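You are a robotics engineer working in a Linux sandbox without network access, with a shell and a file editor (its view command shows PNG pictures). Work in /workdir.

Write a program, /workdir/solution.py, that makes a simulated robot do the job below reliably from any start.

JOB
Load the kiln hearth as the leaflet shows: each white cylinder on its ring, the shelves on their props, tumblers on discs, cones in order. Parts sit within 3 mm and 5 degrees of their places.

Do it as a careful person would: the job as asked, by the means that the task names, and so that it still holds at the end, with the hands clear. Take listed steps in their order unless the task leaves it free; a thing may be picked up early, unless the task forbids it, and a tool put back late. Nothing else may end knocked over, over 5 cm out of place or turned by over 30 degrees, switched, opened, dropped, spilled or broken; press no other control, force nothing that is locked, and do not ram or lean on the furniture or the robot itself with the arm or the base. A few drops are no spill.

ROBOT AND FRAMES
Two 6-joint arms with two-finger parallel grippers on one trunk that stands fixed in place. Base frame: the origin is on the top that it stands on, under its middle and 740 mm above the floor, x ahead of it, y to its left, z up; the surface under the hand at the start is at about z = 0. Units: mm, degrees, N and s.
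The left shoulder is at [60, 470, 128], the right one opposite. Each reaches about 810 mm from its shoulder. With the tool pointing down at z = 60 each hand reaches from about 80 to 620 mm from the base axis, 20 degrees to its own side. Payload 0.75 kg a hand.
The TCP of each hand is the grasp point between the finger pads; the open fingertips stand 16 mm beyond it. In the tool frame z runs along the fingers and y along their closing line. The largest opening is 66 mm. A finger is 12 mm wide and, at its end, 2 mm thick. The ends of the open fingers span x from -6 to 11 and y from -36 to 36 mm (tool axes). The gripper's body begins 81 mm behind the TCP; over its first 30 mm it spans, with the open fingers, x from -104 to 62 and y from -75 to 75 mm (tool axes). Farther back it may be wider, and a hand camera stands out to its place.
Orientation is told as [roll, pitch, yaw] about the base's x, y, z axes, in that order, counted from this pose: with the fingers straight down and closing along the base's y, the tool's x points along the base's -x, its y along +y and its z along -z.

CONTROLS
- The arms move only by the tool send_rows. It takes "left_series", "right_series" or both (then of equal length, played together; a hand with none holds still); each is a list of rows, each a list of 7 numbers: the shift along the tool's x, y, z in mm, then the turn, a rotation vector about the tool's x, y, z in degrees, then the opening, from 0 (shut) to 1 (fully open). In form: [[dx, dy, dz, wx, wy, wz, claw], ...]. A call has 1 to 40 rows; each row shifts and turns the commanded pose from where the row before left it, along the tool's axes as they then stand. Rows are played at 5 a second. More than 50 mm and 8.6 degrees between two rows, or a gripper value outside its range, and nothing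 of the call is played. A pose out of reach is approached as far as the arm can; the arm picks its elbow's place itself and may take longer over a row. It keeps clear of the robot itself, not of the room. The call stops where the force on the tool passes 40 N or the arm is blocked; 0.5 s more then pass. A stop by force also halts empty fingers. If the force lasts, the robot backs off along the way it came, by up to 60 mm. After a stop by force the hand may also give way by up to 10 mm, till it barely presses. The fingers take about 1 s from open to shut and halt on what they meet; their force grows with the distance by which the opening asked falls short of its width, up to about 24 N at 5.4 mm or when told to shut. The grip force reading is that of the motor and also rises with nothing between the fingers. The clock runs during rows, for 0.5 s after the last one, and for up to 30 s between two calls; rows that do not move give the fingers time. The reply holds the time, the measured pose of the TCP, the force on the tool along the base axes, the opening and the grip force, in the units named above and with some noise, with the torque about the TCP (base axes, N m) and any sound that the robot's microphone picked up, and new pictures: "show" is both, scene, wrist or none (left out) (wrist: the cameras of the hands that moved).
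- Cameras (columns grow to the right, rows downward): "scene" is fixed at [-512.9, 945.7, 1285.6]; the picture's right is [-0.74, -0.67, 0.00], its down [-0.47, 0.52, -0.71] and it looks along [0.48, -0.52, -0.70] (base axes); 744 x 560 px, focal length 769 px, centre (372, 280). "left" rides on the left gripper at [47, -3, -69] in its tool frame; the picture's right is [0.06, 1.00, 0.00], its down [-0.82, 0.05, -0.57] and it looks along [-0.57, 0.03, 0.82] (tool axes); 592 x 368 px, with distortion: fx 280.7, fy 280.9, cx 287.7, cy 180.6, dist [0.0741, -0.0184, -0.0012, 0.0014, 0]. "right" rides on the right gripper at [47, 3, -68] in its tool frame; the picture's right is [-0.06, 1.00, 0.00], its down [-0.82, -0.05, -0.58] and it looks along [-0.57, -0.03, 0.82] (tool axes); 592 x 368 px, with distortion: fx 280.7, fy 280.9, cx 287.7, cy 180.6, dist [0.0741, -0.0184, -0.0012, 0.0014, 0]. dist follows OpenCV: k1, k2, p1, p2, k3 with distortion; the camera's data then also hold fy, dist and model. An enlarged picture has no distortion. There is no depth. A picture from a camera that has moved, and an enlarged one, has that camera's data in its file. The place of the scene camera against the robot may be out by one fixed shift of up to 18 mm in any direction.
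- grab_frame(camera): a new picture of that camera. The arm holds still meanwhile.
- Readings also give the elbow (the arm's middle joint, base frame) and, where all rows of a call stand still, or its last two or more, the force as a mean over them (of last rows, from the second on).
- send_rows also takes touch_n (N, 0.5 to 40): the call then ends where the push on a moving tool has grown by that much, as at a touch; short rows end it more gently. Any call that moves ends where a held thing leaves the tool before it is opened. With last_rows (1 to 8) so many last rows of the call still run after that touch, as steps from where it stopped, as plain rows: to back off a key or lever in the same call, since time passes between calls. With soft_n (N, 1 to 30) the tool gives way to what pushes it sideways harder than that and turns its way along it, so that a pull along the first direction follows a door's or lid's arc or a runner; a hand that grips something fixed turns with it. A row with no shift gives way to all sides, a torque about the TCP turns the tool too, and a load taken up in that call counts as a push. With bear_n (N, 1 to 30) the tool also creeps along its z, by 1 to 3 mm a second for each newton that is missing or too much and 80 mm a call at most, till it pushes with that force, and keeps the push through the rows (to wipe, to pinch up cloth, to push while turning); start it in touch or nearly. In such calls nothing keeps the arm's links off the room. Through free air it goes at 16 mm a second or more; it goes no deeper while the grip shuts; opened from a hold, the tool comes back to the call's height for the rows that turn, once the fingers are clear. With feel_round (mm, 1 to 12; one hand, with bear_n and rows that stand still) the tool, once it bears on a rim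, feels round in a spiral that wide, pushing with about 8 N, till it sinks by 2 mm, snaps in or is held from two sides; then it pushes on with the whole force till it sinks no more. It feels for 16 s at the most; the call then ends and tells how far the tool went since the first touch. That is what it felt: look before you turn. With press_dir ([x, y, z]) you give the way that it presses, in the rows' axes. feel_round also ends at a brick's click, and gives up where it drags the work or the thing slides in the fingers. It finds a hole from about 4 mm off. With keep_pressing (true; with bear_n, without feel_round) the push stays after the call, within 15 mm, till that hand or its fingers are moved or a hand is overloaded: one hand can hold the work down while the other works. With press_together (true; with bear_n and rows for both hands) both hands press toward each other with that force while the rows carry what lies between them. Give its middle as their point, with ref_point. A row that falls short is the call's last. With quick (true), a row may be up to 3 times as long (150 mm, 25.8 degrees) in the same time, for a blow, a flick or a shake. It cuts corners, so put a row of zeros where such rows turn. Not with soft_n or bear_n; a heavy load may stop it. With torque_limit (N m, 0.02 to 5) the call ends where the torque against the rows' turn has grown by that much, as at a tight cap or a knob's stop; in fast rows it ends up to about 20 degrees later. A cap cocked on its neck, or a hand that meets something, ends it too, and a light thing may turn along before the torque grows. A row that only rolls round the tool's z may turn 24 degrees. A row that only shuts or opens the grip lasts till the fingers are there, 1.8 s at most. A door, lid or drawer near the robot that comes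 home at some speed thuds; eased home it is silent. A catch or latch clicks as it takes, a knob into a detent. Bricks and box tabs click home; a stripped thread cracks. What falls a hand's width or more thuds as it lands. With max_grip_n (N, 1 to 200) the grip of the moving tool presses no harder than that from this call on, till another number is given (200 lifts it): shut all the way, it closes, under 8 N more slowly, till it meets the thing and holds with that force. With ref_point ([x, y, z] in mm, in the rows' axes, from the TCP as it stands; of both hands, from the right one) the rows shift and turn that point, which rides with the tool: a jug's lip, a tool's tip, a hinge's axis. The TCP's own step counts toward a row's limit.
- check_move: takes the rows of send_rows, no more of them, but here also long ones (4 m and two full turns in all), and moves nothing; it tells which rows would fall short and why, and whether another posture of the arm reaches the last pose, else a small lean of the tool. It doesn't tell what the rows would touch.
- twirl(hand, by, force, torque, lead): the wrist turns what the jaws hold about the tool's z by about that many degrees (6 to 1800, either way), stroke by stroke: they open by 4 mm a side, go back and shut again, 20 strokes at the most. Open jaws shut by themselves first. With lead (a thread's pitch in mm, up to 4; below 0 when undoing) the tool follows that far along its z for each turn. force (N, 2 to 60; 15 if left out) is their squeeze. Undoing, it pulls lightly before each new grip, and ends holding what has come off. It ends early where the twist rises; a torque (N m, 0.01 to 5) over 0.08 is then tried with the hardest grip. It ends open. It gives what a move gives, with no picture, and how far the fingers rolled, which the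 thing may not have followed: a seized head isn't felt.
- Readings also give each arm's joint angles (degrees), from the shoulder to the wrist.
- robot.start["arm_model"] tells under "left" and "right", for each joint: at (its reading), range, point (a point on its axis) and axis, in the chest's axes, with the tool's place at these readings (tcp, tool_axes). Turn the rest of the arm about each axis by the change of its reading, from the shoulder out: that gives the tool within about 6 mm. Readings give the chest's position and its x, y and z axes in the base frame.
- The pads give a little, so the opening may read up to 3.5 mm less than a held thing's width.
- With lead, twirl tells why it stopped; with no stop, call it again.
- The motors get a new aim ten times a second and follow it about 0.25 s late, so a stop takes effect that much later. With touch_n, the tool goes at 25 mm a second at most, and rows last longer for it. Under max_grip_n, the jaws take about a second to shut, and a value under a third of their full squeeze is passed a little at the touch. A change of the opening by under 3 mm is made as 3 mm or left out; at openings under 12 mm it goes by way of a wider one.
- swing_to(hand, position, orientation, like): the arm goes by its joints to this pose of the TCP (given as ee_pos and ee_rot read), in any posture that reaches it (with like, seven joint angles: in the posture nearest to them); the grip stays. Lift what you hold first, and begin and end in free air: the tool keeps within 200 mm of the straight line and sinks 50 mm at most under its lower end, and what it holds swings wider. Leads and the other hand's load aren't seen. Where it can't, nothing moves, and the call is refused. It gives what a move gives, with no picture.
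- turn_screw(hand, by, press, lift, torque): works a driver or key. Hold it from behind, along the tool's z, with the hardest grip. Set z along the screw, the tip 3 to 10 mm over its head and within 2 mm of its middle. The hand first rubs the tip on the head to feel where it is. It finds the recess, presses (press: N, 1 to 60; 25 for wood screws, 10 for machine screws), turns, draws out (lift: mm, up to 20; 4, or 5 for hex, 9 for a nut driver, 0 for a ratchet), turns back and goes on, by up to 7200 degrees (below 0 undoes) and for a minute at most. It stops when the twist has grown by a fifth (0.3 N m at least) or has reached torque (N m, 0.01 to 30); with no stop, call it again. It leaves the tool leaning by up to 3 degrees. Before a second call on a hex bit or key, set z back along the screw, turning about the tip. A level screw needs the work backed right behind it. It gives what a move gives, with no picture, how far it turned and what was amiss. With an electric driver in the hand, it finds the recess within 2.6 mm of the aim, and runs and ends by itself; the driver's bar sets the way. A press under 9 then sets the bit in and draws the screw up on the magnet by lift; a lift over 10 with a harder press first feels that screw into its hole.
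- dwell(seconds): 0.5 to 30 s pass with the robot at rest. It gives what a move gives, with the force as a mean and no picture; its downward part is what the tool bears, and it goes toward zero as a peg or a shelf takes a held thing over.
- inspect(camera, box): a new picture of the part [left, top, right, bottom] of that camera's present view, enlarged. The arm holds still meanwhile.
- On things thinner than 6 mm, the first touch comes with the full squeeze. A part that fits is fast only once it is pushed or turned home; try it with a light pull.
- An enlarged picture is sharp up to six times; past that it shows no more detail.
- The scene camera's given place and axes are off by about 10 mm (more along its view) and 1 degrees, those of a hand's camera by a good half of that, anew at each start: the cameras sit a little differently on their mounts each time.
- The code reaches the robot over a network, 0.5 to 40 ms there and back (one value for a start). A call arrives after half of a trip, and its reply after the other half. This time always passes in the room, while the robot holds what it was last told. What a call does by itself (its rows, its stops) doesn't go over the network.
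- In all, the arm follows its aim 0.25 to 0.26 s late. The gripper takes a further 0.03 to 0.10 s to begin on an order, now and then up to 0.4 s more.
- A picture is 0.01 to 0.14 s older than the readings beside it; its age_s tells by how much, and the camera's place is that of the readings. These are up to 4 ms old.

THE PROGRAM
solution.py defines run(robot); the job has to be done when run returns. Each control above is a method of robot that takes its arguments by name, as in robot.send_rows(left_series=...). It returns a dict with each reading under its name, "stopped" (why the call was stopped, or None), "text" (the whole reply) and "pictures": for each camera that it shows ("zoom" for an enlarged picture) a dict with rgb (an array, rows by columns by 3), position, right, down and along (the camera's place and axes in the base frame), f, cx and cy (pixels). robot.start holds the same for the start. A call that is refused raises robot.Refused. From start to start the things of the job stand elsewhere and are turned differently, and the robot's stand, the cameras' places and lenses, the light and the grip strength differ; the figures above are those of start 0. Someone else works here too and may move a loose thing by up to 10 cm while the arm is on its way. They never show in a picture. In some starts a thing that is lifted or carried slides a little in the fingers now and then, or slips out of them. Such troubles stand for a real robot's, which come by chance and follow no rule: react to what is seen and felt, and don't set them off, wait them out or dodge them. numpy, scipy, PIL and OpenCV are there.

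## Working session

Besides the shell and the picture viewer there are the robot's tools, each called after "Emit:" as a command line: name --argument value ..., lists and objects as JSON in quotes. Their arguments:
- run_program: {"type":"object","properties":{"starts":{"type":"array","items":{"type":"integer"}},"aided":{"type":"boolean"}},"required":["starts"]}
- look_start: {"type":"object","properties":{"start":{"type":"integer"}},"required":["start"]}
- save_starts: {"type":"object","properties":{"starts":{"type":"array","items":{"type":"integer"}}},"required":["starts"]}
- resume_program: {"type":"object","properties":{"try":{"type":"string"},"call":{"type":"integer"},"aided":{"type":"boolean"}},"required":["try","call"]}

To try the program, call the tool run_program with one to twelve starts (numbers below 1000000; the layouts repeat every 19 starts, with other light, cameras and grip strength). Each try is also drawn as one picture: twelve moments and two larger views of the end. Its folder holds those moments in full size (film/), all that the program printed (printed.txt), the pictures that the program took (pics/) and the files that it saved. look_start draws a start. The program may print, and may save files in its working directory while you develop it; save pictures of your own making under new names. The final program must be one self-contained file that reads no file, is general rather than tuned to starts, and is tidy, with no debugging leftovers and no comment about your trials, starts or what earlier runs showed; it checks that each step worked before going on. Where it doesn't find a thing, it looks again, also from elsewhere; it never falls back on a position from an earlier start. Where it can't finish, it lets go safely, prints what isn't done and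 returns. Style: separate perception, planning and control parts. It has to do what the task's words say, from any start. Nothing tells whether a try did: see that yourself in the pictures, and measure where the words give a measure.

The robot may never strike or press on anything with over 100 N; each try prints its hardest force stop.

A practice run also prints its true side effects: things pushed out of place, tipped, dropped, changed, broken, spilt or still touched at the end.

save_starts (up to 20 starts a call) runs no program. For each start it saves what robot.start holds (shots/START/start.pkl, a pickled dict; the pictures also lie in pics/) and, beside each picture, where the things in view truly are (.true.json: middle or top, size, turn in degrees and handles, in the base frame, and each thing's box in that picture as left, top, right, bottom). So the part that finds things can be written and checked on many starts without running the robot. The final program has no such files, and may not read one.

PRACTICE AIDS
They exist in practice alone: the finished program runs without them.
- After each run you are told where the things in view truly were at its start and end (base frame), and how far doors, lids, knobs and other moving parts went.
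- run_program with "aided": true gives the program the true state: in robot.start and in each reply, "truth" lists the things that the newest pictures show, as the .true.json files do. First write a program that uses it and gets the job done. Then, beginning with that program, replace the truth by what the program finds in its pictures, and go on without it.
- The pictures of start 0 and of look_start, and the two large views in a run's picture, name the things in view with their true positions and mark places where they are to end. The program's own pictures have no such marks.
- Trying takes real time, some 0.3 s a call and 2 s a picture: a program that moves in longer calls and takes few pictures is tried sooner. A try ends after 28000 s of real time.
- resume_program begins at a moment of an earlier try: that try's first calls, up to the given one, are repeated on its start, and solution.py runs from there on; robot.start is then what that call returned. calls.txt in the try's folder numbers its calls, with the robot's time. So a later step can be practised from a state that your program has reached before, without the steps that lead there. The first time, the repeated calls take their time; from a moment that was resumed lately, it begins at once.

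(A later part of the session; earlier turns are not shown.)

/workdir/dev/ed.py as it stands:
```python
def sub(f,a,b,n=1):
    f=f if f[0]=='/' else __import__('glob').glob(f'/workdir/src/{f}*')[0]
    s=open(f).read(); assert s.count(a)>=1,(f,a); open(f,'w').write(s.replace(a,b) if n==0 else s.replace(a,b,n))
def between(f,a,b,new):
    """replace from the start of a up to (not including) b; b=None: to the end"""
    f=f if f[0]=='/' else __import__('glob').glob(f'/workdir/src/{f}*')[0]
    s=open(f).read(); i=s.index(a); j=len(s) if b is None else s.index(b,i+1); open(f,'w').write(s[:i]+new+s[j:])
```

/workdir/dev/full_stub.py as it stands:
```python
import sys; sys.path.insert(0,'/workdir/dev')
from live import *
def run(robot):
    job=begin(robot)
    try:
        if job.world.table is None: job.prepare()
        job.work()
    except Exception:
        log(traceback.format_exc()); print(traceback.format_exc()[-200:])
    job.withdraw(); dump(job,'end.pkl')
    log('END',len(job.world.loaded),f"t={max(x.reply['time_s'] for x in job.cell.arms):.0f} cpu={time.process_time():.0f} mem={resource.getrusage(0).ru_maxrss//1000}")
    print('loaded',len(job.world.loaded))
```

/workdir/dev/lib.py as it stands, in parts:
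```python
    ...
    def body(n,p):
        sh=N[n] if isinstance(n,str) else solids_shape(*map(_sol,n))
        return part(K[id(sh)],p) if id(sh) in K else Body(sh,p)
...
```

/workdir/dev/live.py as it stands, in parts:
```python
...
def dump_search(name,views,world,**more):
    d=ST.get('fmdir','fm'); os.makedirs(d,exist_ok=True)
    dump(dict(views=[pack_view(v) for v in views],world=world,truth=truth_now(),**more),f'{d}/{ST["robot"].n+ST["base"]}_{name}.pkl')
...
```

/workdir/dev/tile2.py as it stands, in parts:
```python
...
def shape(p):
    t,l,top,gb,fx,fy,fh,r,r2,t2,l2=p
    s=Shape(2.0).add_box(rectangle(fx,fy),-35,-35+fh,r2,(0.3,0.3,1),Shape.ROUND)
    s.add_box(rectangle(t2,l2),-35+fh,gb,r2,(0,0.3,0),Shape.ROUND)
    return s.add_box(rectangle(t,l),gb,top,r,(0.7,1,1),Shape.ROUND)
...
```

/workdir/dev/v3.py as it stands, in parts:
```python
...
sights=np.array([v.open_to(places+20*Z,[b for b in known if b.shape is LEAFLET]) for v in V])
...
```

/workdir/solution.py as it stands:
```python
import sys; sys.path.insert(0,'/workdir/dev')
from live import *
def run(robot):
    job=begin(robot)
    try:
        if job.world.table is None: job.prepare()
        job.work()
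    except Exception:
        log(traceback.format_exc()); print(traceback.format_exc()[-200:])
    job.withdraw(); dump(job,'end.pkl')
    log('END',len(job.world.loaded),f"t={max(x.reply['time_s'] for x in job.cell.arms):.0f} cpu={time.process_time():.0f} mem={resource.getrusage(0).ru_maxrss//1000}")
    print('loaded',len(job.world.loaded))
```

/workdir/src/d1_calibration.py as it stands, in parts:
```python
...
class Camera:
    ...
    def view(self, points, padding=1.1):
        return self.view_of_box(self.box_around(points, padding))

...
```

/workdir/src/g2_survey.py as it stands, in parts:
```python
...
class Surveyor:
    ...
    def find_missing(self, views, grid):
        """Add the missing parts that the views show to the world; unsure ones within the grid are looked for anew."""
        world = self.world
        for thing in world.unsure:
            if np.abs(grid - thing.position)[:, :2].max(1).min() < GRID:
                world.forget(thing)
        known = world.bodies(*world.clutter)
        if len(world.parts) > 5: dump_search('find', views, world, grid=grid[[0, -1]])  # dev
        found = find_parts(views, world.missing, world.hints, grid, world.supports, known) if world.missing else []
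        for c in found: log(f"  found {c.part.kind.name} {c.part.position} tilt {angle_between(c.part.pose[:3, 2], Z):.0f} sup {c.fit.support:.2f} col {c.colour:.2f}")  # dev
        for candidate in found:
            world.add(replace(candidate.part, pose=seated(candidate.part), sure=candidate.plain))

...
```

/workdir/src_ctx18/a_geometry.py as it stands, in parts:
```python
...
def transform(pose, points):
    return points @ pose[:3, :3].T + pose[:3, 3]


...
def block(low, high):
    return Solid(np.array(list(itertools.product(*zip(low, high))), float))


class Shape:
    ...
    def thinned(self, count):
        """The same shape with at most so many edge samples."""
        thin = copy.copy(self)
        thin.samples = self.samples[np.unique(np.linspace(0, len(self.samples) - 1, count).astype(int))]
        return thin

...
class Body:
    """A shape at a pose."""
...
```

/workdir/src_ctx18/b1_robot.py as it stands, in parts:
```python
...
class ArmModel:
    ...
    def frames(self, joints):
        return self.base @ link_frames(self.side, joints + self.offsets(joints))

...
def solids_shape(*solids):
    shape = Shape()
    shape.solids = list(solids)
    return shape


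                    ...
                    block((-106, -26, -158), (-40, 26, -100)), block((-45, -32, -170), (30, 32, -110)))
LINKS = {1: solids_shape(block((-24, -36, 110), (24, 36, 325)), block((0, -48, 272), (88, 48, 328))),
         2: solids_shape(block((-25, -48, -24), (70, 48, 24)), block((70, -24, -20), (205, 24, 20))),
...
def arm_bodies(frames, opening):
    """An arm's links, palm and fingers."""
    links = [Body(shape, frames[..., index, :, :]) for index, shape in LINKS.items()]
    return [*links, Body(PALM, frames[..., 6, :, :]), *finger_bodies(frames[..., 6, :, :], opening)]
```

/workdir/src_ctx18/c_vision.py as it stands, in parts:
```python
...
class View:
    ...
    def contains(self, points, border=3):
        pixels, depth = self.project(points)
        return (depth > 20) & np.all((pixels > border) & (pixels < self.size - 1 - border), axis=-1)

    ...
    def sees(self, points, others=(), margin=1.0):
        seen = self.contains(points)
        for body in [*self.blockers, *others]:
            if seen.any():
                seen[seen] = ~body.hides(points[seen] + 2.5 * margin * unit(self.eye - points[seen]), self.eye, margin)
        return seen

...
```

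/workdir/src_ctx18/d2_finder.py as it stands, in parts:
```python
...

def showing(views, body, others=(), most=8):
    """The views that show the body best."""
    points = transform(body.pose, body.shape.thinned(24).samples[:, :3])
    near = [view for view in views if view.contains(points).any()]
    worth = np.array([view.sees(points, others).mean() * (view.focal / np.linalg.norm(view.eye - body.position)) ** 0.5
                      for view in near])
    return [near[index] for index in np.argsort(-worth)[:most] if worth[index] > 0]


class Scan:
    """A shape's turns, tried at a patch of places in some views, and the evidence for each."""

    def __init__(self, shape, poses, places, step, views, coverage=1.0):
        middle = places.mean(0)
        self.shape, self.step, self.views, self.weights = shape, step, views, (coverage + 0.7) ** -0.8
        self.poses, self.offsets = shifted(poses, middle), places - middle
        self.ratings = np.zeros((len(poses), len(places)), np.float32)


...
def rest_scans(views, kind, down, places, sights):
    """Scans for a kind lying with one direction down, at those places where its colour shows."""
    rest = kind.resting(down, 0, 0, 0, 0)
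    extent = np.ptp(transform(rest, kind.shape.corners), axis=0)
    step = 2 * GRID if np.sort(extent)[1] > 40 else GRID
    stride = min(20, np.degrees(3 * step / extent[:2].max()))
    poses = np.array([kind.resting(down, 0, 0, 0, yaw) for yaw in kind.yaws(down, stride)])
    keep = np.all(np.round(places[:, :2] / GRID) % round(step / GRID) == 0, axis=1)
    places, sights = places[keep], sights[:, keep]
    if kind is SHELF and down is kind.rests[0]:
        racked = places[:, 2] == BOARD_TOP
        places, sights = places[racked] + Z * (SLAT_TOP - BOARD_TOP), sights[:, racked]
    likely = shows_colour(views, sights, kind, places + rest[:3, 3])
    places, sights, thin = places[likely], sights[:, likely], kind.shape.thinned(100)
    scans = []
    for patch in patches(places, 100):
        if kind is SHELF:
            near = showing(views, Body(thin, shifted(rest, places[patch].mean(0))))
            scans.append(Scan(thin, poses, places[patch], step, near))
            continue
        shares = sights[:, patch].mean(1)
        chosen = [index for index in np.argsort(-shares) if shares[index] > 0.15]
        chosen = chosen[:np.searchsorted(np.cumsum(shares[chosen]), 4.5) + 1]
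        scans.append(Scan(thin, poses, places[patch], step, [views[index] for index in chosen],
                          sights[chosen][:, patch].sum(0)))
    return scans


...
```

```bash
cd /workdir/dev; cp ../src/d2_finder.py /tmp/d2_old.py; python - <<'EOF'
from ed import *
between('d2','def showing(views','class Scan:','''def by_worth(views, worth):
    """Views' indices, each with its worth and the best first, given what each is worth for some spots (columns).

    Another view of the same spots from the same eye is worth little.
    """
    eyes, worth = np.array([view.eye for view in views]), np.array(worth, float)
    while worth.any():
        best = worth.sum(1).argmax()
        yield best, worth[best].mean()
        worth[np.ix_(np.linalg.norm(eyes - eyes[best], axis=1) < 20, worth[best] > 0)] *= 0.3
        worth[best] = 0


def showing(views, body, others=(), most=8):
    """The views that show the body best."""
    points = transform(body.pose, body.shape.thinned(24).samples[:, :3])
    near = [view for view in views if view.contains(points).any()]
    worth = [view.sees(points, others) * (view.focal / np.linalg.norm(view.eye - body.position)) ** 0.5 for view in near]
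    return [near[index] for index, _ in itertools.islice(by_worth(near, worth), most)]


''')
sub('d2','''        shares = sights[:, patch].mean(1)
        chosen = [index for index in np.argsort(-shares) if shares[index] > 0.15]
        chosen = chosen[:np.searchsorted(np.cumsum(shares[chosen]), 4.5) + 1]
''','''        shares = {index: share for index, share in by_worth(views, sights[:, patch]) if share > 0.15}
        chosen = list(shares)[:np.searchsorted(np.cumsum(list(shares.values())), 4.5) + 1]
''')
sub('g2',"        if len(world.parts) > 5: dump_search(","        dump_search(")
EOF
python v3.py
```

```text
['prop', 'shelf'] [(array([0., 0., 0.]), array([170., 120.,  92.]))]
[370.05 326.81  21.33] 0.6854513471850254 403.69897335334946 0.7982887984664342 0.0
[317. 294. 395.] 585 0.98/76 [ 0.25 -0.36  0.01]
[-236.  793.  387.] 2042 0.84/106 [-0.94  0.91  0.11]
[317. 294. 395.] 585 0.98/63 [0.37 0.47 0.03]
[470. 520. 361.] 585 0.60/98 [0.   0.54 0.11]
[369. 220. 365.] 585 0.99/31 [-1.15 -0.84  0.01]
[305. 332. 332.] 585 0.81/39 [-1.49 -0.13 -0.01]
[-236.  793.  387.] 1810 0.63/138 [-0.89  1.    0.13]
[369. 220. 365.] 585 0.99/40 [-0.08 -0.83  0.  ]
[ 322. -210.  328.] 585 0.83/35 [-1.42 -0.33 -0.02]
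[-236.  793.  387.] 2071 0.71/95 [-0.97  0.68  0.11]
[317. 294. 395.] 585 0.77/52 [-0.96  0.11 -0.01]
[317. 294. 395.] 585 0.78/36 [-0.73  1.    0.04]
12
12
4
[372. 330.  22.] 0.0
[456. 330.  22.] 0.0
[372. 408.  22.] 175.5
[360. 330.  22.] 175.5
[366. 420.  22.] 0.0
[372. 348.  22.] 0.0
[372. 228.  22.] 4.5
[462. 318.  22.] 0.0
[468. 330.  22.] 0.0
[432. 336.  22.] 0.0
```

```bash
cd /workdir; cat src/f1_arm.py; grep -n "arm_bodies\|\.bodies()" src/*.py | grep -v world
```

```text
# ======================================================================================================
# Control: one arm
# ======================================================================================================

class Trouble(Exception):
    """A step did not go as planned."""


class Lost(Trouble):
    """A part is not where it should be; it is likely near a spot."""

    def __init__(self, message, near):
        super().__init__(message)
        self.near = near


class Shifted(Trouble):
    """The hearth is not where it should be."""


def read_tool(reply, hand):
    rotation = Rotation.from_euler("xyz", reply[f"{hand}_ee_rot"], degrees=True).as_matrix()
    return make_pose(rotation @ np.diag([-1.0, 1.0, -1.0]), reply[f"{hand}_ee_pos"])


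def rows_between(start, end):
    """Shifts and turns, along the tool's axes and within a row's limits, that lead from one pose to another."""
    twist = twist_between(start, end)
    count = int(max(np.linalg.norm(twist[:3]) / 48, np.linalg.norm(twist[3:]) / 8.3)) + 1
    poses = [blend(start, end, i / count) for i in range(count + 1)]
    steps = [inverse(a) @ b for a, b in zip(poses, poses[1:])]
    return [[*step[:3, 3].tolist(), *turn_vector(step[:3, :3]).tolist()] for step in steps]


class Arm:
    """An arm's readings and motions.

    Each joint sags under its command and stops short of it by its friction. So the command leads by the sag
    and, while the joint is to turn, by the friction's band. Both are learnt from every free motion.
    """

    BAND = np.array([0.1, 0.9, 0.4, 0.07, 0.1, 0.1])
    NEGLIGIBLE = np.array([0.05, 0.08, 0.12, 0.08, 0.08, 0.2])

    def __init__(self, robot, hand):
        self.robot, self.hand, self.side = robot, hand, SIDES[hand]
        self.command = read_tool(robot.start, hand)
        mount = inverse(self.command) @ camera_pose(robot.start["pictures"][hand])
        drawn = CAMERA_PLACE * [1, self.side, 1]
        if np.linalg.norm(mount[:3, 3] - drawn) < 3:   # the difference is only the reading's error
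            mount[:3, 3] = drawn
        self.model = ArmModel(self.side, mount)
        self.sag, self.band = np.array([0, -1.0, -0.35, 0, -0.1, 0]), self.BAND
        self.asked_opening, self.bias = WIDEST, np.zeros(6)
        self.note(robot.start)

    def note_camera(self, picture):
        """The camera's pose is the finer reading; the tool's readings are made to agree with it."""
        tool = camera_pose(picture) @ inverse(self.model.given_mount)
        self.bias = twist_between(read_tool(self.reply, self.hand), tool)
        self.note(self.reply)

    def note(self, reply):
        tool = read_tool(reply, self.hand)
        self.joints = solve_joints(self.side, motion(self.bias, tool[:3, 3]) @ tool)
        if np.isnan(self.joints).any():   # the arm is stretched so far that the pose tells its angles poorly
            self.joints = np.delete(reply[f"{self.hand}_joint angles"], 2)
        self.opening = reply[f"{self.hand}_finger_gap"]
        self.force = np.array(reply[f"{self.hand}_wrist_force"])  # dev
        self.reply = reply

    @property
    def tool(self):
        return self.model.tool(self.joints)

    @property
    def holding(self):
        return self.asked_opening == 0 and self.opening > 1.5

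    def bodies(self):
        return arm_bodies(self.model.frames(self.joints), self.opening)

    def send(self, rows):
        """Play rows; after a stop the command is where the tool stands."""
        for first in range(0, len(rows), 40):
            series = [[*row, self.asked_opening / WIDEST] for row in rows[first:first + 40]]
            try:
                reply = self.robot.send_rows(**{f"{self.hand}_series": series}, show="none")
            except self.robot.Refused as refusal:
                self.anchor()
                raise Trouble(f"the {self.hand} arm refused a motion") from refusal
            self.note(reply)
            if reply["stopped"] or "short" in reply["text"]:
                self.command = read_tool(reply, self.hand)
                log("STOP", reply["text"])  # dev
                raise Trouble(f"the {self.hand} arm stopped: {reply['stopped'] or 'a row fell short'}")

    def play(self, waypoints, free=True):
        """Lead the joints through the waypoints, one for each row, and leave them at rest within their bands."""
        trail = np.vstack([[self.joints] * 3, waypoints])
        ways = np.clip((trail[3:] - trail[:-3]) / self.NEGLIGIBLE, -1, 1) ** 3
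        leads = np.vstack([ways, ways[-1], np.zeros(6)]) * self.band + self.sag
        rows = []
        for command in link_frames(self.side, np.vstack([waypoints, [waypoints[-1]] * 2]) + leads)[:, 6]:
            rows += rows_between(self.command, command)
            self.command = command
        self.send(rows)
        trace(self, trail, ways, free)  # dev
        if free:
            short, far = waypoints[-1] - self.joints, np.abs(trail[-1] - trail[0]).max() > 12
            self.sag = self.sag + (0.9 if far else 0.45) * np.abs(ways[-1]) * short
            self.band = np.clip(self.band + (not far) * 0.15 * ways[-1] * short, 0.5 * self.BAND, 1.6 * self.BAND)

    def follow(self, path, stride=40.0, free=True):
        """Go along a path of joint angles."""
        self.play(paced(self.side, np.vstack([self.joints, path]), stride), free)

    def glide(self, tool, stride=8.0, free=True):
        """Go in a straight line to a pose of the tool."""
        path = self.model.joints(straight_line(self.tool, tool))
        if np.isnan(path).any():
            raise Trouble(f"the {self.hand} arm can't reach that far")
        self.follow(path[1:], stride, free)

    def back_off(self, shift):
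        """Go by a shift, or by as much of it as can be reached."""
        path = self.model.joints(straight_line(self.tool, shifted(self.tool, shift)))[1:]
        path = path[np.logical_and.accumulate(path[:, 2] > STRAIGHTEST)]
        if len(path):
            self.follow(path, 10.0, free=False)

    def settle(self, tool, within=0.6):
        """Bring the tool, which is already near, precisely to a pose; give up rather than push ever harder."""
        made_up = 0.0
        for _ in range(7):
            miss = np.linalg.norm(twist_between(self.tool, tool) * [1, 1, 0.7, 0.8, 0.8, 0.8])
            if miss < within or made_up > 9:
                break
            self.glide(tool, 5.0)
            within, made_up = 1.12 * within, made_up + miss
        log(f"   settled after {_}", twist_between(tool, self.tool))  # dev

    def anchor(self):
        """Give the arm a command that is known exactly, where it stands."""
        position, orientation = (list(self.reply[f"{self.hand}_ee_{name}"]) for name in ("pos", "rot"))
        self.command = read_tool(self.reply, self.hand)
        with contextlib.suppress(self.robot.Refused):
            self.note(self.robot.swing_to(hand=self.hand, position=position, orientation=orientation,
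                                          like=list(self.reply[f"{self.hand}_joint angles"])))

    def set_fingers(self, opening):
        """Open or shut the fingers while the arm holds still."""
        self.asked_opening = float(np.clip(opening, 0, WIDEST))
        self.send([[0.0] * 6] * 3)
src/b1_robot.py:163:def arm_bodies(frames, opening):
src/d1_calibration.py:53:        blockers = STAND + [body for arm in self.arms for body in arm.bodies()]
src/d1_calibration.py:71:        fingers = [Body(solids_shape(*body.shape.solids[:2]), body.pose) for body in arm.bodies()[-2:]]
src/d1_calibration.py:72:        others = [body for other in self.arms if other is not arm for body in other.bodies()]
src/e1_routes.py:25:    moving = arm_bodies(frames, opening)
src/e1_routes.py:105:    return np.any([body.hides(points, eye, 5.0) for body in arm_bodies(model.frames(posture), WIDEST)], axis=0)
src/f1_arm.py:83:        return arm_bodies(self.model.frames(self.joints), self.opening)
src/g1_cell.py:54:        obstacles = self.obstacles(watcher, thing) + arm_bodies(arm.model.frames(joints), WIDEST)
```

```bash
cd /workdir/dev; python - <<'EOF'
from ed import *
sub('b1','''LINKS = {1:''','''ARM_ROOT = solids_shape(block((-30, -50, -10), (30, 50, 110)))   # of the upper arm: only ever in the way of a view
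LINKS = {1:''')
sub('f1','''        return arm_bodies(self.model.frames(self.joints), self.opening)
''','''        frames = self.model.frames(self.joints)
        return [Body(ARM_ROOT, frames[1]), *arm_bodies(frames, self.opening)]
''')
EOF
cd /workdir; python dev/build.py; cp dev/full_stub.py solution.py; cat dev/sum.py
```

```text
3446 lines
long lines 1
import sys,re,glob
for d in sorted(sum((glob.glob(f'/workdir/runs/{a}*') for a in sys.argv[1:]),[])):
    out=[];n=0
    try: L=open(d+'/log.txt').read().split('\n')
    except: continue
    for l in L:
        m=re.match(r'\[(\d+)\] ?(.*)',l)
        if not m:
            if 'Error' in l or 'lib.Trouble' in l: out.append('!! '+l[:100])
            continue
        n,t=m[1],m[2]
        ab=lambda s:''.join(w[0] for w in s.split()[:-1])+s.split()[-1][:4]
        if q:=re.match(r'(.*?): (.*?) at (\[.*?\]) by (\w+) tilt (\d+) skew (\S+) cost (\S+) final (\w+) to (.*)',t):
            own=q[1].endswith(q[2]); 
            out.append(f'|{n} {ab(q[1])}'+('' if own else f'[{ab(q[2])}]')+f' {q[4][0].upper()}{q[5]}'+(f's{q[6]}' if q[6]!='0' else '')+(f' c{float(q[7]):.0f}' if float(q[7])>12 else '')+('' if q[8]=='True' else ' relay'))
        elif q:=re.match(r'RESULT .*? (\S+) mm (\S+) deg',t): out.append(f'={q[1]}/{q[2]}')
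        elif re.match(r'TROUBLE|FAULT|END|NOTE',t): out.append(f'<{n} '+re.sub(r'the |TROUBLE |; the comm.*|stopped in row \d+ \(\w+ hand\): ','',t)[:70]+'>')
        elif t.startswith('   at goal'): out.append('.')
    s=' '.join(out).replace(' . =','='); print(d.split('/')[-1],s[:int(__import__('os').environ.get('N',1500))],'\n')
```

Emit:
run_program --starts '[385,1098,1055,395,1053,1042,366,318]'

```text
start 385: the program ran to its end; ended at 2453 s after 2121 calls; force stops 0; side effects: none; picture: runs/062_start385/film.png
truly, at the start (base frame, mm): kiln hearth middle [340.0, 27.0, 23.0], turned -92.0 degrees; shelf prop middle [272.0, 420.0, 47.0], turned 76.0 degrees; shelf prop middle [198.0, 537.0, 38.0], turned 162.0 degrees; shelf prop middle [298.0, 225.0, 47.0], turned 4.0 degrees; narrow porcelain cylinder middle [163.0, -167.0, 18.0], turned 88.0 degrees; medium porcelain cylinder middle [638.0, -259.0, 27.0], turned -88.0 degrees; wide porcelain cylinder middle [390.0, -154.0, 33.0], turned 0.0 degrees; kiln shelf middle [462.0, 325.0, 22.0], turned -90.0 degrees; firing disc middle [288.0, -216.0, 13.0], turned 31.0 degrees; dipped tumbler middle [567.0, -250.0, 26.0], turned -62.0 degrees; kiln shelf middle [372.0, 325.0, 22.0], turned -90.0 degrees; firing disc middle [442.0, -352.0, 13.0], turned 57.0 degrees; dipped tumbler middle [382.0, -262.0, 35.0], turned -90.0 degrees; cone plaque middle [96.0, -194.0, 7.0], turned -119.0 degrees; witness cone middle [411.0, -207.0, 39.0], turned 145.0 degrees; witness cone middle [459.0, -285.0, 39.0], turned -153.0 degrees
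truly, at the end (base frame, mm): kiln hearth middle [340.0, 27.0, 23.0], turned -92.0 degrees; shelf prop middle [315.0, 122.0, 79.0], turned 88.0 degrees; shelf prop middle [394.0, -68.0, 79.0], turned 88.0 degrees; shelf prop middle [401.0, 119.0, 79.0], turned -92.0 degrees; shelf prop middle [309.0, -66.0, 79.0], turned 88.0 degrees; narrow porcelain cylinder middle [313.0, 68.0, 76.0], turned -63.0 degrees; medium porcelain cylinder middle [310.0, -6.0, 73.0], turned -32.0 degrees; wide porcelain cylinder middle [398.0, 25.0, 70.0], turned -27.0 degrees; kiln shelf middle [312.0, 30.0, 121.0], turned -92.0 degrees; firing disc middle [397.0, -29.0, 130.0], turned 133.0 degrees; dipped tumbler middle [400.0, 81.0, 160.0], turned -94.0 degrees; kiln shelf middle [398.0, 27.0, 121.0], turned -92.0 degrees; firing disc middle [399.0, 81.0, 130.0], turned 64.0 degrees; dipped tumbler middle [397.0, -29.0, 160.0], turned -17.0 degrees; cone plaque middle [312.0, 69.0, 133.0], turned -92.0 degrees; witness cone middle [311.0, 101.0, 161.0], turned 147.0 degrees
.get('fails',12): raise RuntimeError('dev cap')
                                                                                                    ^^^^^^^^^^^^^^^^^^^^^^^^^^^^^
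RuntimeError: dev cap

loaded 17

start 1098: the program ran to its end; ended at 1512 s after 1231 calls; force stops 0; side effects: none; picture: runs/062_start1098/film.png
truly, at the start (base frame, mm): kiln hearth middle [326.0, 43.0, 23.0], turned -90.0 degrees; shelf prop middle [293.0, 446.0, 47.0], turned -63.0 degrees; shelf prop middle [159.0, 281.0, 38.0], turned -17.0 degrees; shelf prop middle [228.0, 517.0, 38.0], turned -48.0 degrees; shelf prop middle [262.0, 255.0, 47.0], turned 39.0 degrees; narrow porcelain cylinder middle [632.0, -401.0, 30.0], turned 141.0 degrees; medium porcelain cylinder middle [421.0, -337.0, 36.0], turned 114.0 degrees; wide porcelain cylinder middle [641.0, -291.0, 24.0], turned 166.0 degrees; kiln shelf middle [462.0, 325.0, 22.0], turned -90.0 degrees; dipped tumbler middle [283.0, -152.0, 35.0], turned 57.0 degrees; kiln shelf middle [372.0, 325.0, 22.0], turned -90.0 degrees; firing disc middle [521.0, -482.0, 4.0], turned 0.0 degrees; dipped tumbler middle [382.0, -262.0, 35.0], turned -90.0 degrees; cone plaque middle [303.0, -292.0, 16.0], turned -90.0 degrees; witness cone middle [346.0, -390.0, 39.0], turned 58.0 degrees; witness cone middle [354.0, -479.0, 30.0], turned -143.0 degrees
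truly, at the end (base frame, mm): kiln hearth middle [326.0, 43.0, 23.0], turned -90.0 degrees; shelf prop middle [384.0, 136.0, 79.0], turned -91.0 degrees; shelf prop middle [296.0, -51.0, 79.0], turned 90.0 degrees; shelf prop middle [298.0, 136.0, 79.0], turned -90.0 degrees; shelf prop middle [382.0, -53.0, 79.0], turned 90.0 degrees; narrow porcelain cylinder middle [298.0, 83.0, 76.0], turned -108.0 degrees; medium porcelain cylinder middle [297.0, 9.0, 73.0], turned 115.0 degrees; wide porcelain cylinder middle [384.0, 42.0, 70.0], turned -147.0 degrees; kiln shelf middle [298.0, 45.0, 121.0], turned 90.0 degrees; firing disc middle [383.0, -11.0, 130.0], turned -2.0 degrees; dipped tumbler middle [385.0, 98.0, 160.0], turned -54.0 degrees; kiln shelf middle [384.0, 44.0, 121.0], turned 89.0 degrees; firing disc middle [384.0, 97.0, 130.0], turned 103.0 degrees; dipped tumbler middle [383.0, -11.0, 160.0], turned -7.0 degrees; cone plaque middle [298.0, 83.0, 133.0], turned -90.0 degrees; witness cone middle [296.0, 118.0, 161.0], turned 29.0 degrees
loaded 18

start 1055: the program ran to its end; ended at 1628 s after 1329 calls; force stops 0; side effects: none; picture: runs/062_start1055/film.png
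truly, at the start (base frame, mm): kiln hearth middle [343.0, 90.0, 23.0], turned -92.0 degrees; shelf prop middle [239.0, 598.0, 38.0], turned -9.0 degrees; shelf prop middle [142.0, 357.0, 38.0], turned 80.0 degrees; shelf prop middle [296.0, 253.0, 47.0], turned -86.0 degrees; shelf prop middle [200.0, 126.0, 38.0], turned 173.0 degrees; narrow porcelain cylinder middle [300.0, -294.0, 39.0], turned -6.0 degrees; medium porcelain cylinder middle [174.0, -356.0, 27.0], turned 143.0 degrees; wide porcelain cylinder middle [414.0, -390.0, 24.0], turned -5.0 degrees; kiln shelf middle [462.0, 375.0, 22.0], turned -90.0 degrees; firing disc middle [99.0, -184.0, 4.0], turned 47.0 degrees; dipped tumbler middle [456.0, -211.0, 35.0], turned -26.0 degrees; kiln shelf middle [372.0, 375.0, 22.0], turned -90.0 degrees; dipped tumbler middle [382.0, -212.0, 35.0], turned -90.0 degrees; cone plaque middle [242.0, -137.0, 16.0], turned -90.0 degrees; witness cone middle [367.0, -59.0, 27.0], turned -176.0 degrees; witness cone middle [294.0, -94.0, 39.0], turned 48.0 degrees
truly, at the end (base frame, mm): kiln hearth middle [343.0, 90.0, 23.0], turned -92.0 degrees; shelf prop middle [319.0, 185.0, 79.0], turned -91.0 degrees; shelf prop middle [405.0, 181.0, 79.0], turned -92.0 degrees; shelf prop middle [398.0, -6.0, 79.0], turned -92.0 degrees; shelf prop middle [312.0, -4.0, 79.0], turned -92.0 degrees; narrow porcelain cylinder middle [316.0, 129.0, 76.0], turned -35.0 degrees; medium porcelain cylinder middle [314.0, 56.0, 73.0], turned -7.0 degrees; wide porcelain cylinder middle [401.0, 88.0, 70.0], turned 167.0 degrees; kiln shelf middle [316.0, 91.0, 121.0], turned -92.0 degrees; firing disc middle [403.0, 145.0, 130.0], turned 46.0 degrees; dipped tumbler middle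 [403.0, 144.0, 160.0], turned -50.0 degrees; kiln shelf middle [401.0, 89.0, 121.0], turned 88.0 degrees; firing disc middle [400.0, 34.0, 130.0], turned -148.0 degrees; dipped tumbler middle [400.0, 34.0, 160.0], turned -152.0 degrees; cone plaque middle [317.0, 129.0, 133.0], turned -92.0 degrees; witness cone middle [316.0, 161.0, 161.0], turned 148.0 degrees
loaded 18

start 395: the program ran to its end; ended at 1800 s after 1376 calls; force stops 0; side effects: none; picture: runs/062_start395/film.png
truly, at the start (base frame, mm): kiln hearth middle [326.0, 43.0, 23.0], turned -90.0 degrees; shelf prop middle [293.0, 446.0, 47.0], turned -63.0 degrees; shelf prop middle [159.0, 281.0, 38.0], turned -17.0 degrees; shelf prop middle [228.0, 517.0, 38.0], turned -48.0 degrees; shelf prop middle [262.0, 255.0, 47.0], turned 39.0 degrees; narrow porcelain cylinder middle [632.0, -401.0, 30.0], turned 141.0 degrees; medium porcelain cylinder middle [421.0, -337.0, 36.0], turned 114.0 degrees; wide porcelain cylinder middle [641.0, -291.0, 24.0], turned 166.0 degrees; kiln shelf middle [462.0, 325.0, 22.0], turned -90.0 degrees; firing disc middle [81.0, -189.0, 4.0], turned 58.0 degrees; dipped tumbler middle [283.0, -152.0, 35.0], turned 57.0 degrees; kiln shelf middle [372.0, 325.0, 22.0], turned -90.0 degrees; firing disc middle [521.0, -482.0, 4.0], turned 0.0 degrees; dipped tumbler middle [382.0, -262.0, 35.0], turned -90.0 degrees; cone plaque middle [303.0, -292.0, 16.0], turned -90.0 degrees; witness cone middle [346.0, -390.0, 39.0], turned 58.0 degrees
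truly, at the end (base frame, mm): kiln hearth middle [326.0, 43.0, 23.0], turned -90.0 degrees; shelf prop middle [384.0, 136.0, 79.0], turned 89.0 degrees; shelf prop middle [296.0, -50.0, 79.0], turned 89.0 degrees; shelf prop middle [298.0, 137.0, 79.0], turned -90.0 degrees; shelf prop middle [384.0, -52.0, 79.0], turned 90.0 degrees; narrow porcelain cylinder middle [299.0, 84.0, 76.0], turned -162.0 degrees; medium porcelain cylinder middle [298.0, 9.0, 73.0], turned 117.0 degrees; wide porcelain cylinder middle [383.0, 42.0, 70.0], turned -147.0 degrees; kiln shelf middle [384.0, 49.0, 121.0], turned 91.0 degrees; firing disc middle [385.0, -12.0, 130.0], turned -15.0 degrees; dipped tumbler middle [383.0, 98.0, 160.0], turned 7.0 degrees; kiln shelf middle [298.0, 44.0, 121.0], turned 90.0 degrees; firing disc middle [384.0, 98.0, 130.0], turned 113.0 degrees; dipped tumbler middle [384.0, -12.0, 160.0], turned -13.0 degrees; cone plaque middle [298.0, 83.0, 133.0], turned -90.0 degrees; witness cone middle [297.0, 118.0, 161.0], turned 30.0 degrees
loaded 18

start 1053: the program ran to its end; ended at 1724 s after 1375 calls; force stops 0; side effects: none; picture: runs/062_start1053/film.png
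truly, at the start (base frame, mm): kiln hearth middle [340.0, 35.0, 23.0], turned -83.0 degrees; shelf prop middle [241.0, 437.0, 47.0], turned -30.0 degrees; shelf prop middle [174.0, 188.0, 38.0], turned -178.0 degrees; shelf prop middle [646.0, 315.0, 38.0], turned -113.0 degrees; shelf prop middle [265.0, 302.0, 47.0], turned 127.0 degrees; narrow porcelain cylinder middle [350.0, -451.0, 30.0], turned -74.0 degrees; medium porcelain cylinder middle [574.0, -344.0, 27.0], turned 8.0 degrees; wide porcelain cylinder middle [450.0, -230.0, 33.0], turned 83.0 degrees; kiln shelf middle [462.0, 325.0, 22.0], turned -90.0 degrees; firing disc middle [600.0, -263.0, 4.0], turned 39.0 degrees; dipped tumbler middle [413.0, -152.0, 35.0], turned 58.0 degrees; kiln shelf middle [372.0, 325.0, 22.0], turned -90.0 degrees; firing disc middle [287.0, -343.0, 13.0], turned -56.0 degrees; dipped tumbler middle [382.0, -262.0, 35.0], turned -90.0 degrees; cone plaque middle [227.0, -508.0, 7.0], turned -95.0 degrees; witness cone middle [227.0, -207.0, 39.0], turned 91.0 degrees
truly, at the end (base frame, mm): kiln hearth middle [340.0, 35.0, 23.0], turned -83.0 degrees; shelf prop middle [410.0, -52.0, 79.0], turned 97.0 degrees; shelf prop middle [386.0, 136.0, 79.0], turned 97.0 degrees; shelf prop middle [301.0, 124.0, 79.0], turned 97.0 degrees; shelf prop middle [323.0, -61.0, 79.0], turned -83.0 degrees; narrow porcelain cylinder middle [308.0, 71.0, 76.0], turned -80.0 degrees; medium porcelain cylinder middle [317.0, -2.0, 73.0], turned 40.0 degrees; wide porcelain cylinder middle [398.0, 42.0, 70.0], turned 35.0 degrees; kiln shelf middle [398.0, 45.0, 121.0], turned -83.0 degrees; firing disc middle [405.0, -11.0, 130.0], turned 88.0 degrees; dipped tumbler middle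 [391.0, 97.0, 160.0], turned 4.0 degrees; kiln shelf middle [312.0, 30.0, 121.0], turned 97.0 degrees; firing disc middle [392.0, 98.0, 130.0], turned -128.0 degrees; dipped tumbler middle [405.0, -13.0, 160.0], turned -133.0 degrees; cone plaque middle [307.0, 70.0, 133.0], turned -83.0 degrees; witness cone middle [302.0, 106.0, 161.0], turned 37.0 degrees
loaded 18

start 1042: the program ran to its end; ended at 1301 s after 1006 calls; force stops 0; side effects: none; picture: runs/062_start1042/film.png
truly, at the start (base frame, mm): kiln hearth middle [356.0, 36.0, 23.0], turned -87.0 degrees; shelf prop middle [293.0, 250.0, 47.0], turned -142.0 degrees; shelf prop middle [161.0, 336.0, 38.0], turned 56.0 degrees; shelf prop middle [205.0, 129.0, 38.0], turned 17.0 degrees; shelf prop middle [251.0, 340.0, 47.0], turned 52.0 degrees; narrow porcelain cylinder middle [503.0, -350.0, 39.0], turned -57.0 degrees; medium porcelain cylinder middle [434.0, -411.0, 32.0], turned -85.0 degrees; wide porcelain cylinder middle [490.0, -256.0, 33.0], turned 48.0 degrees; kiln shelf middle [462.0, 325.0, 22.0], turned -90.0 degrees; firing disc middle [94.0, -190.0, 4.0], turned 135.0 degrees; dipped tumbler middle [337.0, -194.0, 35.0], turned -7.0 degrees; kiln shelf middle [372.0, 325.0, 22.0], turned -90.0 degrees; firing disc middle [309.0, -464.0, 4.0], turned 116.0 degrees; dipped tumbler middle [382.0, -262.0, 35.0], turned -90.0 degrees; cone plaque middle [254.0, -215.0, 16.0], turned 86.0 degrees; witness cone middle [191.0, -466.0, 30.0], turned -169.0 degrees
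truly, at the end (base frame, mm): kiln hearth middle [356.0, 36.0, 23.0], turned -87.0 degrees; shelf prop middle [409.0, 133.0, 79.0], turned 93.0 degrees; shelf prop middle [324.0, 128.0, 79.0], turned 93.0 degrees; shelf prop middle [418.0, -56.0, 79.0], turned -87.0 degrees; shelf prop middle [333.0, -60.0, 79.0], turned 93.0 degrees; narrow porcelain cylinder middle [327.0, 74.0, 76.0], turned -25.0 degrees; medium porcelain cylinder middle [331.0, 1.0, 73.0], turned 102.0 degrees; wide porcelain cylinder middle [413.0, 39.0, 70.0], turned 61.0 degrees; kiln shelf middle [328.0, 35.0, 121.0], turned -87.0 degrees; firing disc middle [417.0, -16.0, 130.0], turned 49.0 degrees; dipped tumbler middle [413.0, 93.0, 160.0], turned 7.0 degrees; kiln shelf middle [414.0, 40.0, 121.0], turned -87.0 degrees; firing disc middle [412.0, 94.0, 130.0], turned 72.0 degrees; dipped tumbler middle [417.0, -16.0, 160.0], turned -17.0 degrees; cone plaque middle [327.0, 74.0, 133.0], turned -87.0 degrees; witness cone middle [324.0, 110.0, 161.0], turned 32.0 degrees
loaded 18

start 366: the program ran to its end; ended at 1902 s after 1491 calls; force stops 0; side effects: none; picture: runs/062_start366/film.png
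truly, at the start (base frame, mm): kiln hearth middle [340.0, 27.0, 23.0], turned -92.0 degrees; shelf prop middle [168.0, 243.0, 13.0], turned -117.0 degrees; shelf prop middle [272.0, 420.0, 47.0], turned 76.0 degrees; shelf prop middle [199.0, 537.0, 38.0], turned 162.0 degrees; shelf prop middle [298.0, 225.0, 47.0], turned 4.0 degrees; narrow porcelain cylinder middle [163.0, -167.0, 18.0], turned 88.0 degrees; medium porcelain cylinder middle [638.0, -260.0, 27.0], turned -88.0 degrees; wide porcelain cylinder middle [390.0, -154.0, 33.0], turned 0.0 degrees; kiln shelf middle [462.0, 325.0, 22.0], turned -90.0 degrees; firing disc middle [288.0, -216.0, 13.0], turned 31.0 degrees; dipped tumbler middle [567.0, -251.0, 26.0], turned -62.0 degrees; kiln shelf middle [372.0, 325.0, 22.0], turned -90.0 degrees; firing disc middle [442.0, -352.0, 13.0], turned 57.0 degrees; dipped tumbler middle [382.0, -262.0, 35.0], turned -90.0 degrees; cone plaque middle [96.0, -194.0, 7.0], turned -119.0 degrees; witness cone middle [411.0, -207.0, 39.0], turned 145.0 degrees
truly, at the end (base frame, mm): kiln hearth middle [340.0, 27.0, 23.0], turned -92.0 degrees; shelf prop middle [315.0, 122.0, 79.0], turned 88.0 degrees; shelf prop middle [395.0, -70.0, 79.0], turned 88.0 degrees; shelf prop middle [400.0, 119.0, 79.0], turned -92.0 degrees; shelf prop middle [309.0, -67.0, 79.0], turned 88.0 degrees; narrow porcelain cylinder middle [313.0, 69.0, 76.0], turned -65.0 degrees; medium porcelain cylinder middle [312.0, -7.0, 73.0], turned -32.0 degrees; wide porcelain cylinder middle [398.0, 25.0, 70.0], turned 77.0 degrees; kiln shelf middle [312.0, 30.0, 121.0], turned -92.0 degrees; firing disc middle [396.0, -29.0, 130.0], turned 46.0 degrees; dipped tumbler middle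 [399.0, 80.0, 160.0], turned -94.0 degrees; kiln shelf middle [397.0, 27.0, 121.0], turned -92.0 degrees; firing disc middle [398.0, 81.0, 130.0], turned 8.0 degrees; dipped tumbler middle [396.0, -29.0, 160.0], turned -20.0 degrees; cone plaque middle [314.0, 68.0, 133.0], turned -92.0 degrees; witness cone middle [314.0, 100.0, 161.0], turned 146.0 degrees
loaded 18

start 318: the program ran to its end; ended at 1602 s after 1342 calls; force stops 0; side effects: none; picture: runs/062_start318/film.png
truly, at the start (base frame, mm): kiln hearth middle [354.0, 37.0, 23.0], turned -90.0 degrees; shelf prop middle [200.0, 269.0, 44.0], turned 117.0 degrees; shelf prop middle [183.0, 375.0, 38.0], turned -77.0 degrees; shelf prop middle [159.0, 196.0, 38.0], turned 100.0 degrees; shelf prop middle [290.0, 351.0, 47.0], turned 174.0 degrees; narrow porcelain cylinder middle [499.0, -442.0, 30.0], turned -65.0 degrees; medium porcelain cylinder middle [465.0, -350.0, 36.0], turned -90.0 degrees; wide porcelain cylinder middle [314.0, -266.0, 33.0], turned -77.0 degrees; kiln shelf middle [462.0, 325.0, 22.0], turned -90.0 degrees; firing disc middle [463.0, -274.0, 13.0], turned 86.0 degrees; dipped tumbler middle [382.0, -177.0, 35.0], turned -90.0 degrees; kiln shelf middle [372.0, 325.0, 22.0], turned -90.0 degrees; firing disc middle [369.0, -421.0, 4.0], turned 74.0 degrees; dipped tumbler middle [382.0, -262.0, 35.0], turned -90.0 degrees; cone plaque middle [185.0, -328.0, 12.0], turned 114.0 degrees; witness cone middle [410.0, -329.0, 39.0], turned 115.0 degrees
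truly, at the end (base frame, mm): kiln hearth middle [354.0, 37.0, 23.0], turned -90.0 degrees; shelf prop middle [326.0, 131.0, 79.0], turned 90.0 degrees; shelf prop middle [325.0, -57.0, 79.0], turned 90.0 degrees; shelf prop middle [412.0, 130.0, 79.0], turned -90.0 degrees; shelf prop middle [411.0, -57.0, 79.0], turned -90.0 degrees; narrow porcelain cylinder middle [325.0, 76.0, 76.0], turned -35.0 degrees; medium porcelain cylinder middle [327.0, 4.0, 73.0], turned -109.0 degrees; kiln shelf middle [327.0, 37.0, 121.0], turned -90.0 degrees; firing disc middle [412.0, 92.0, 130.0], turned 52.0 degrees; dipped tumbler middle [412.0, 93.0, 160.0], turned -29.0 degrees; kiln shelf middle [412.0, 38.0, 121.0], turned 90.0 degrees; firing disc middle [412.0, -19.0, 130.0], turned 43.0 degrees; dipped tumbler middle [412.0, -17.0, 160.0], turned -122.0 degrees; cone plaque middle [326.0, 76.0, 133.0], turned -91.0 degrees; witness cone middle [325.0, 112.0, 161.0], turned 28.0 degrees; witness cone middle [325.0, 78.0, 161.0], turned 29.0 degrees
loaded 18
```

```bash
cd /workdir; N=2200 python dev/sum.py 062; grep -n "shelf" runs/062_start395/log.txt | cut -c1-200 | head -60
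```

```text
062_start1042 |120 ncyli R30=0.2/0.0 |164 wcyli R30=1.2/0.0 |208 mcyli R3=0.7/0.0 |247 rrprop R30=0.4/0.2 |292 frprop L20=0.3/0.2 |335 rlprop L10=0.9/0.1 |375 flprop L10=0.5/0.2 |426 rshel L15 .=1.4/0.0 |481 fshel L5=1.1/0.2 |530 ldisc R40=0.9/0.0 |568 rdisc R20=0.9/0.0 |612 gtumb R50=1.1/0.0 |658 btumb R30=0.9/0.0 |699 plaq R30=1.3/0.1 |746 tile R10=1.2/0.1 |798 ycone R40=0.3/1.2 |843 pcone R40=0.3/0.3 |886 pcone R40=0.2/0.7 <957 FAULT plaque 0.74> |957 plaq L10 =1.0/0.0 <1006 END 18 t=1301 cpu=192 mem=272> 

062_start1053 |122 ncyli R20=0.3/0.0 |164 wcyli R30=0.4/0.0 |200 mcyli R10=0.2/0.0 |240 rrprop L30=0.4/0.0 |283 frprop L20=1.0/0.2 |322 rlprop L10=0.9/0.2 |365 flprop L30=0.6/0.1 |424 rshel L15=0.7/0.3 |466 fshel L5=1.5/0.0 <533 FAULT rear shelf 0.82> |533 rshel L15=3.8/0.6 |572 rshel L15=1.4/0.1 <642 FAULT rear shelf 1.31> |642 rshel L15=3.6/0.4 |681 rshel L15=2.6/0.1 |730 ldisc R40=1.9/0.0 |777 rdisc R20=2.2/0.0 |826 rdisc R20=2.1/0.0 |863 gtumb R50=1.1/0.0 |904 btumb R30=1.4/0.0 |942 plaq R12s-7 c19 relay . |970 plaq R30=1.0/0.1 |1012 tile R10=2.3/0.1 |1058 tile R10=1.8/0.1 |1109 ycone R40=0.2/0.6 |1155 pcone R30=0.4/1.7 |1196 pcone R20=0.1/0.3 <1266 FAULT plaque 0.96> |1266 plaq L0 =1.5/0.1 <1320 FAULT tile 0.94> |1320 tile R10=1.8/0.4 <1375 END 18 t=1724 cpu=222 mem=273> 

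062_start1055 |213 ncyli R40=1.4/0.0 |255 wcyli R40 <261 wide cylinder is not where it should be> |277 wcyli R30=0.3/0.0 |317 mcyli R20=0.2/0.0 |358 rrprop L20=0.7/0.1 |399 frprop L10=0.8/0.1 |441 rlprop L30 .=0.6/0.3 |510 flprop L17s-14 c20 <520 fingers did not close squarely on prop> |522 flprop L24s-14 c24 <532 fingers did not close squarely on prop> |534 flprop L17s-14 c32 <547 fingers did not close squarely on prop> |549 flprop L17s14 c26=0.8/0.5 |610 rshel L5=1.9/0.1 |651 fshel L5=1.2/0.1 |697 ldisc R30 c20 relay . |724 ldisc L30=1.9/0.0 |770 rdisc R30 .=2.2/0.0 |841 rdisc L20=1.3/0.0 |881 gtumb R50=1.3/0.0 |922 btumb R30=0.9/0.0 |970 plaq[pcone] R10 relay . |1000 plaq L20=1.8/0.1 |1048 tile R20=1.3/0.1 |1115 ycone R39 c40 relay . |1144 ycone R43 c20=0.3/0.1 |1194 pcone R40 .=0.2/0.9 |1265 pcone R30=0.3/1.1 <1329 END 18 t=1628 cpu=324 mem=303> 

062_start1098 |204 ncyli R20=0.2/0.0 |247 wcyli R20=0.4/0.0 |287 mcyli R10=0.3/0.0 |327 rrprop L30=0.6/0.1 |368 frprop L20=0.8/0.0 |408 rlprop L10=0.3/0.1 |453 flprop L10=0.4/0.2 |503 rshel L10=0.6/0.4 |545 fshel L0=1.0/0.1 <607 FAULT front shelf 0.94> |607 fshel L0=2.8/0.3 |644 fshel L0=1.9/0.1 |703 ldisc R40=1.7/0.0 |746 rdisc R30=1.4/0.0 |790 gtumb R40=1.2/0.0 |841 btumb R20=1.8/0.0 |881 plaq R30=2.5/0.4 |920 plaq L0=2.1/0.3 |962 tile R3=2.1/0.4 |1011 tile R10=1.7/0.5 |1073 ycone R40=0.3/0.6 |1125 pcone R30=0.7/2.8 |1170 pcone R20=0.3/0.2 <1231 END 18 t=1512 cpu=553 mem=325> 

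062_start318 |124 ncyli R20 .=1.2/0.0 |194 wcyli R20=0.3/0.0 |235 mcyli R10=1.3/0.0 |276 rrprop L30=0.6/0.3 |317 frprop L20=0.3/0.2 |362 rlprop L10=0.8/0.1 |404 flprop L8=1.1/0.0 |456 rshel L15=0.4/0.0 |500 fshel L5=2.6/0.3 |536 fshel L10=2.0/0.1 <598 FAULT rear shelf 1.31> |598 rshel L20 . .=6.5/0.3 |675 rshel L20 .=6.3/0.3 |735 rshel L20=6.3/0.3 |775 rshel L20 .=2.1/0.1 |852 ldisc R40=1.2/0.0 |899 rdisc R20=1.2/0.0 |943 gtumb R50=1.0/0.0 |990 btumb R20=1.6/0.0 |1031 plaq R14 relay . |1066 plaq R30=1.8/0.1 |1112 tile R10=1.3/0.9 |1166 ycone R40=0.4/1.5 |1210 pcone R30 .=0.2/0.6 |1285 pcone R30=0.2/0.3 <1342 END 18 t=1602 cpu=207 mem=265> 

062_start366 |121 ncyli R10 c18 relay . |153 ncyli R40=1.5/0.0 |195 wcyli R20=0.4/0.0 |232 mcyli R20=0.9/0.0 |270 rrprop L30=1.0/0.1 |314 frprop L20=0.9/0.1 |365 rlprop L20 <378 left arm has no free way> . |390 rlprop L10=0.4/0.0 |429 flprop L10 c17 relay . |453 flprop L40=0.2/0.3 |504 rshel L15 .=4.0/0.0 |571 rshel L20=0.7/0.2 |613 fshel L5=1.2/0.2 <674 FAULT rear shelf 1.35> <674 FAULT front shelf 1.00> |674 rshel L20=2.0/0.0 |710 fshel L10=1.7/0.2 |759 ldisc R40 <767 disc is not where it should be> |783 ldisc R40=1.5/0.0 |825 rdisc R10=1.5/0.0 |864 gtumb R40=1.9/0.0 |916 btumb R20=2.8/0.0 |956 btumb R20=0.9/0.0 |997 plaq R41s-7 c28 relay . |1026 plaq R20=2.0/0.1 |1069 plaq L10=1.6/0.2 |1102 tile R10=1.1/0.1 <1171 FAULT green tumbler 0.76> |1171 gtumb L20=1.7/0.0 |1216 ycone R40=0.3/1.4 |1265 pcone R30=0.2/0.3 |1306 pcone R30 c26 relay <1327 purple cone was pushed aside> |1347 pcone R30 c23 relay <1366 purple cone was pushed aside> |1382 pcone R30 c61 relay . |1410 pcone R43 c25 relay . |1435 pcone R20=0.2/0.2 <1491 END 18 t=1902 cpu=281 mem=280> 

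062_start385 |303 ncyli R10 c18 relay . |329 ncyli R40=0.7/0.0 |365 wcyli[ycone] R8 relay <367 yellow cone is not where it should be> |561 wcyli R20=0.6/0.0 |597 mcyli R20=0.8/0.0 |637 rrprop L30=0.5/0.0 |690 frprop L20=0.3/0.1 |731 rlprop L20=0.7/0.3 |772 flprop L10 c17 relay . |798 flprop L40=0.7/0.0 |851 rshel L15=1.3/0.2 |890 fshel L5=3.1/0.0 |925 fshel L10=2.8/0.1 |957 fshel L10=0.2/0.1 <1014 FAULT rear shelf 0.86> |1014 rshel L20=2.0/0.1 <1076 FAULT rear shelf 0.92> |1076 rshel L20=0.9/0.1 |1120 ldisc R40 <1124 yellow cone is no longer where it was> |1306 ldisc R40=0.8/0.0 |1346 rdisc R20 <1355 disc is not where it should be> |1376 rdisc R10 <1392 right arm stopped: held thing left tool> |1515 rdisc R31=1.3/0.0 |1564 gtumb R40=1.2/0.0 |1604 btumb R20=1.0/0.0 |1642 plaq R41s-7 c28 relay . |1670 plaq R20=2.0/0.1 |1708 plaq L10=1.7/0.1 |1747 tile R10=2.0/0.8 |1788 tile R10=2.4/0.6 |1828 tile R10=2.2/0.6 |1875 ycone R40=0.5/2.1 |1917 pcone R30=0.3/0.3 |1958 pcone R30 c26 relay <1979 purple cone was pushed aside> |2086 pcone R30 c21 relay <2105 purple cone was pushed aside> !!     if now()>ST.get('cap',2100) or len(job.planner.failures)-ST.get('fails0',0)>ST.get('fails',12):  !! RuntimeError: dev cap <2121 END 17 t=2453 cpu=555 mem=304> 

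062_start395 |122 ncyli R20=1.4/0.0 |162 wcyli R20 .=0.6/0.0 |224 mcyli R10=0.1/0.0 |263 rrprop L30=0.2/0.1 |305 frprop L20=1.2/0.0 |342 rlprop L10=0.7/0.2 |392 flprop L10=0.6/0.1 |439 rshel L10=0.7/0.1 |480 fshel L0=0.9/0.0 <544 FAULT rear shelf 1.22> |544 rshel L15=1.2/0.2 |591 ldisc R42=1.2/0.0 |630 rdisc R30=0.7/0.0 |672 gtumb R40=0.9/0.0 |712 btumb R20=1.5/0.0 |756 plaq R30=2.7/0.4 |803 plaq L0=1.2/0.1 |839 tile R3=0.7/0.3 |906 ycone R40=0.3/0.2 |951 pcone R30 .=0.4/0.5 |1023 pcone R30=0.3/0.7 <1096 FAULT left disc 1.59> <1096 FAULT right disc 1.08> <1096 FAULT green tumbler 1.81> <1096 FAULT blue tumbler 1.57> <1096 FAULT plaque 1.18> |1096 ldisc[gtumb] L10 relay . |1125 ldisc L10=1.5/0.0 |1162 rdisc[btumb] R20 relay . |1197 rdisc R20=1.9/0.0 |1236 gtumb L10=1.6/0.0 |1273 btumb R20=1.0/0.0 |1325 plaq L0 =1.3/0.2 <1376 END 18 t=1800 cpu=229 mem=273> 

8:[122]   found shelf [457.99 327.91  21.86] tilt 0 sup 0.75 col 0.77
13:[122]   found shelf [369.16 327.82  22.57] tilt 2 sup 0.71 col 0.72
132:[268]      near shelf 0.72/147 [-0.96 -0.99  2.87] 0.87/90 [-0.93  0.21 -0.01]
192:[346]      near shelf 0.76/116 [0.73 0.98 0.51] 0.88/99 [-0.02  1.24  0.07]
257:[439] rear shelf: shelf at [457.99 327.91  22.  ] by left tilt 10 skew 0 cost 1.5 final True to [382.    44.51 121.  ]
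259:[443]      near shelf 0.90/99 [ 0.81 -0.5  -0.65] 0.87/150 [-0.54 -0.39  0.12]
284:[480] RESULT rear shelf 0.7 mm 0.1 deg
286:[480] front shelf: shelf at [369.74 327.31  22.  ] by left tilt 0 skew 0 cost 1.2 final True to [296.    44.83 121.  ]
312:[520] RESULT front shelf 0.9 mm 0.0 deg
320:[532]   check rear shelf 1.20 sup 0.71/475
321:[532]   check front shelf 0.25 sup 0.64/378
322:[544]   check rear shelf 1.22 sup 0.73/418
323:[544] FAULT rear shelf 1.22
325:[544] rear shelf: shelf at [381.56  48.15 121.  ] by left tilt 15 skew 0 cost 1.7 final True to [382.    44.51 121.  ]
350:[579] RESULT rear shelf 1.2 mm 0.2 deg
358:[591]   check rear shelf 0.44 sup 0.63/470
359:[591]   check front shelf 0.22 sup 0.63/401
579:[894]   check rear shelf 0.52 sup 0.74/298
580:[894]   check front shelf 0.42 sup 0.67/388
726:[1084]   check rear shelf 0.52 sup 0.52/291
727:[1084]   check front shelf 0.53 sup 0.66/350
934:[1364]   check rear shelf 0.59 sup 0.42/368
935:[1364]   check front shelf 0.46 sup 0.60/368
945:[1376]   check rear shelf 0.45 sup 0.45/323
```

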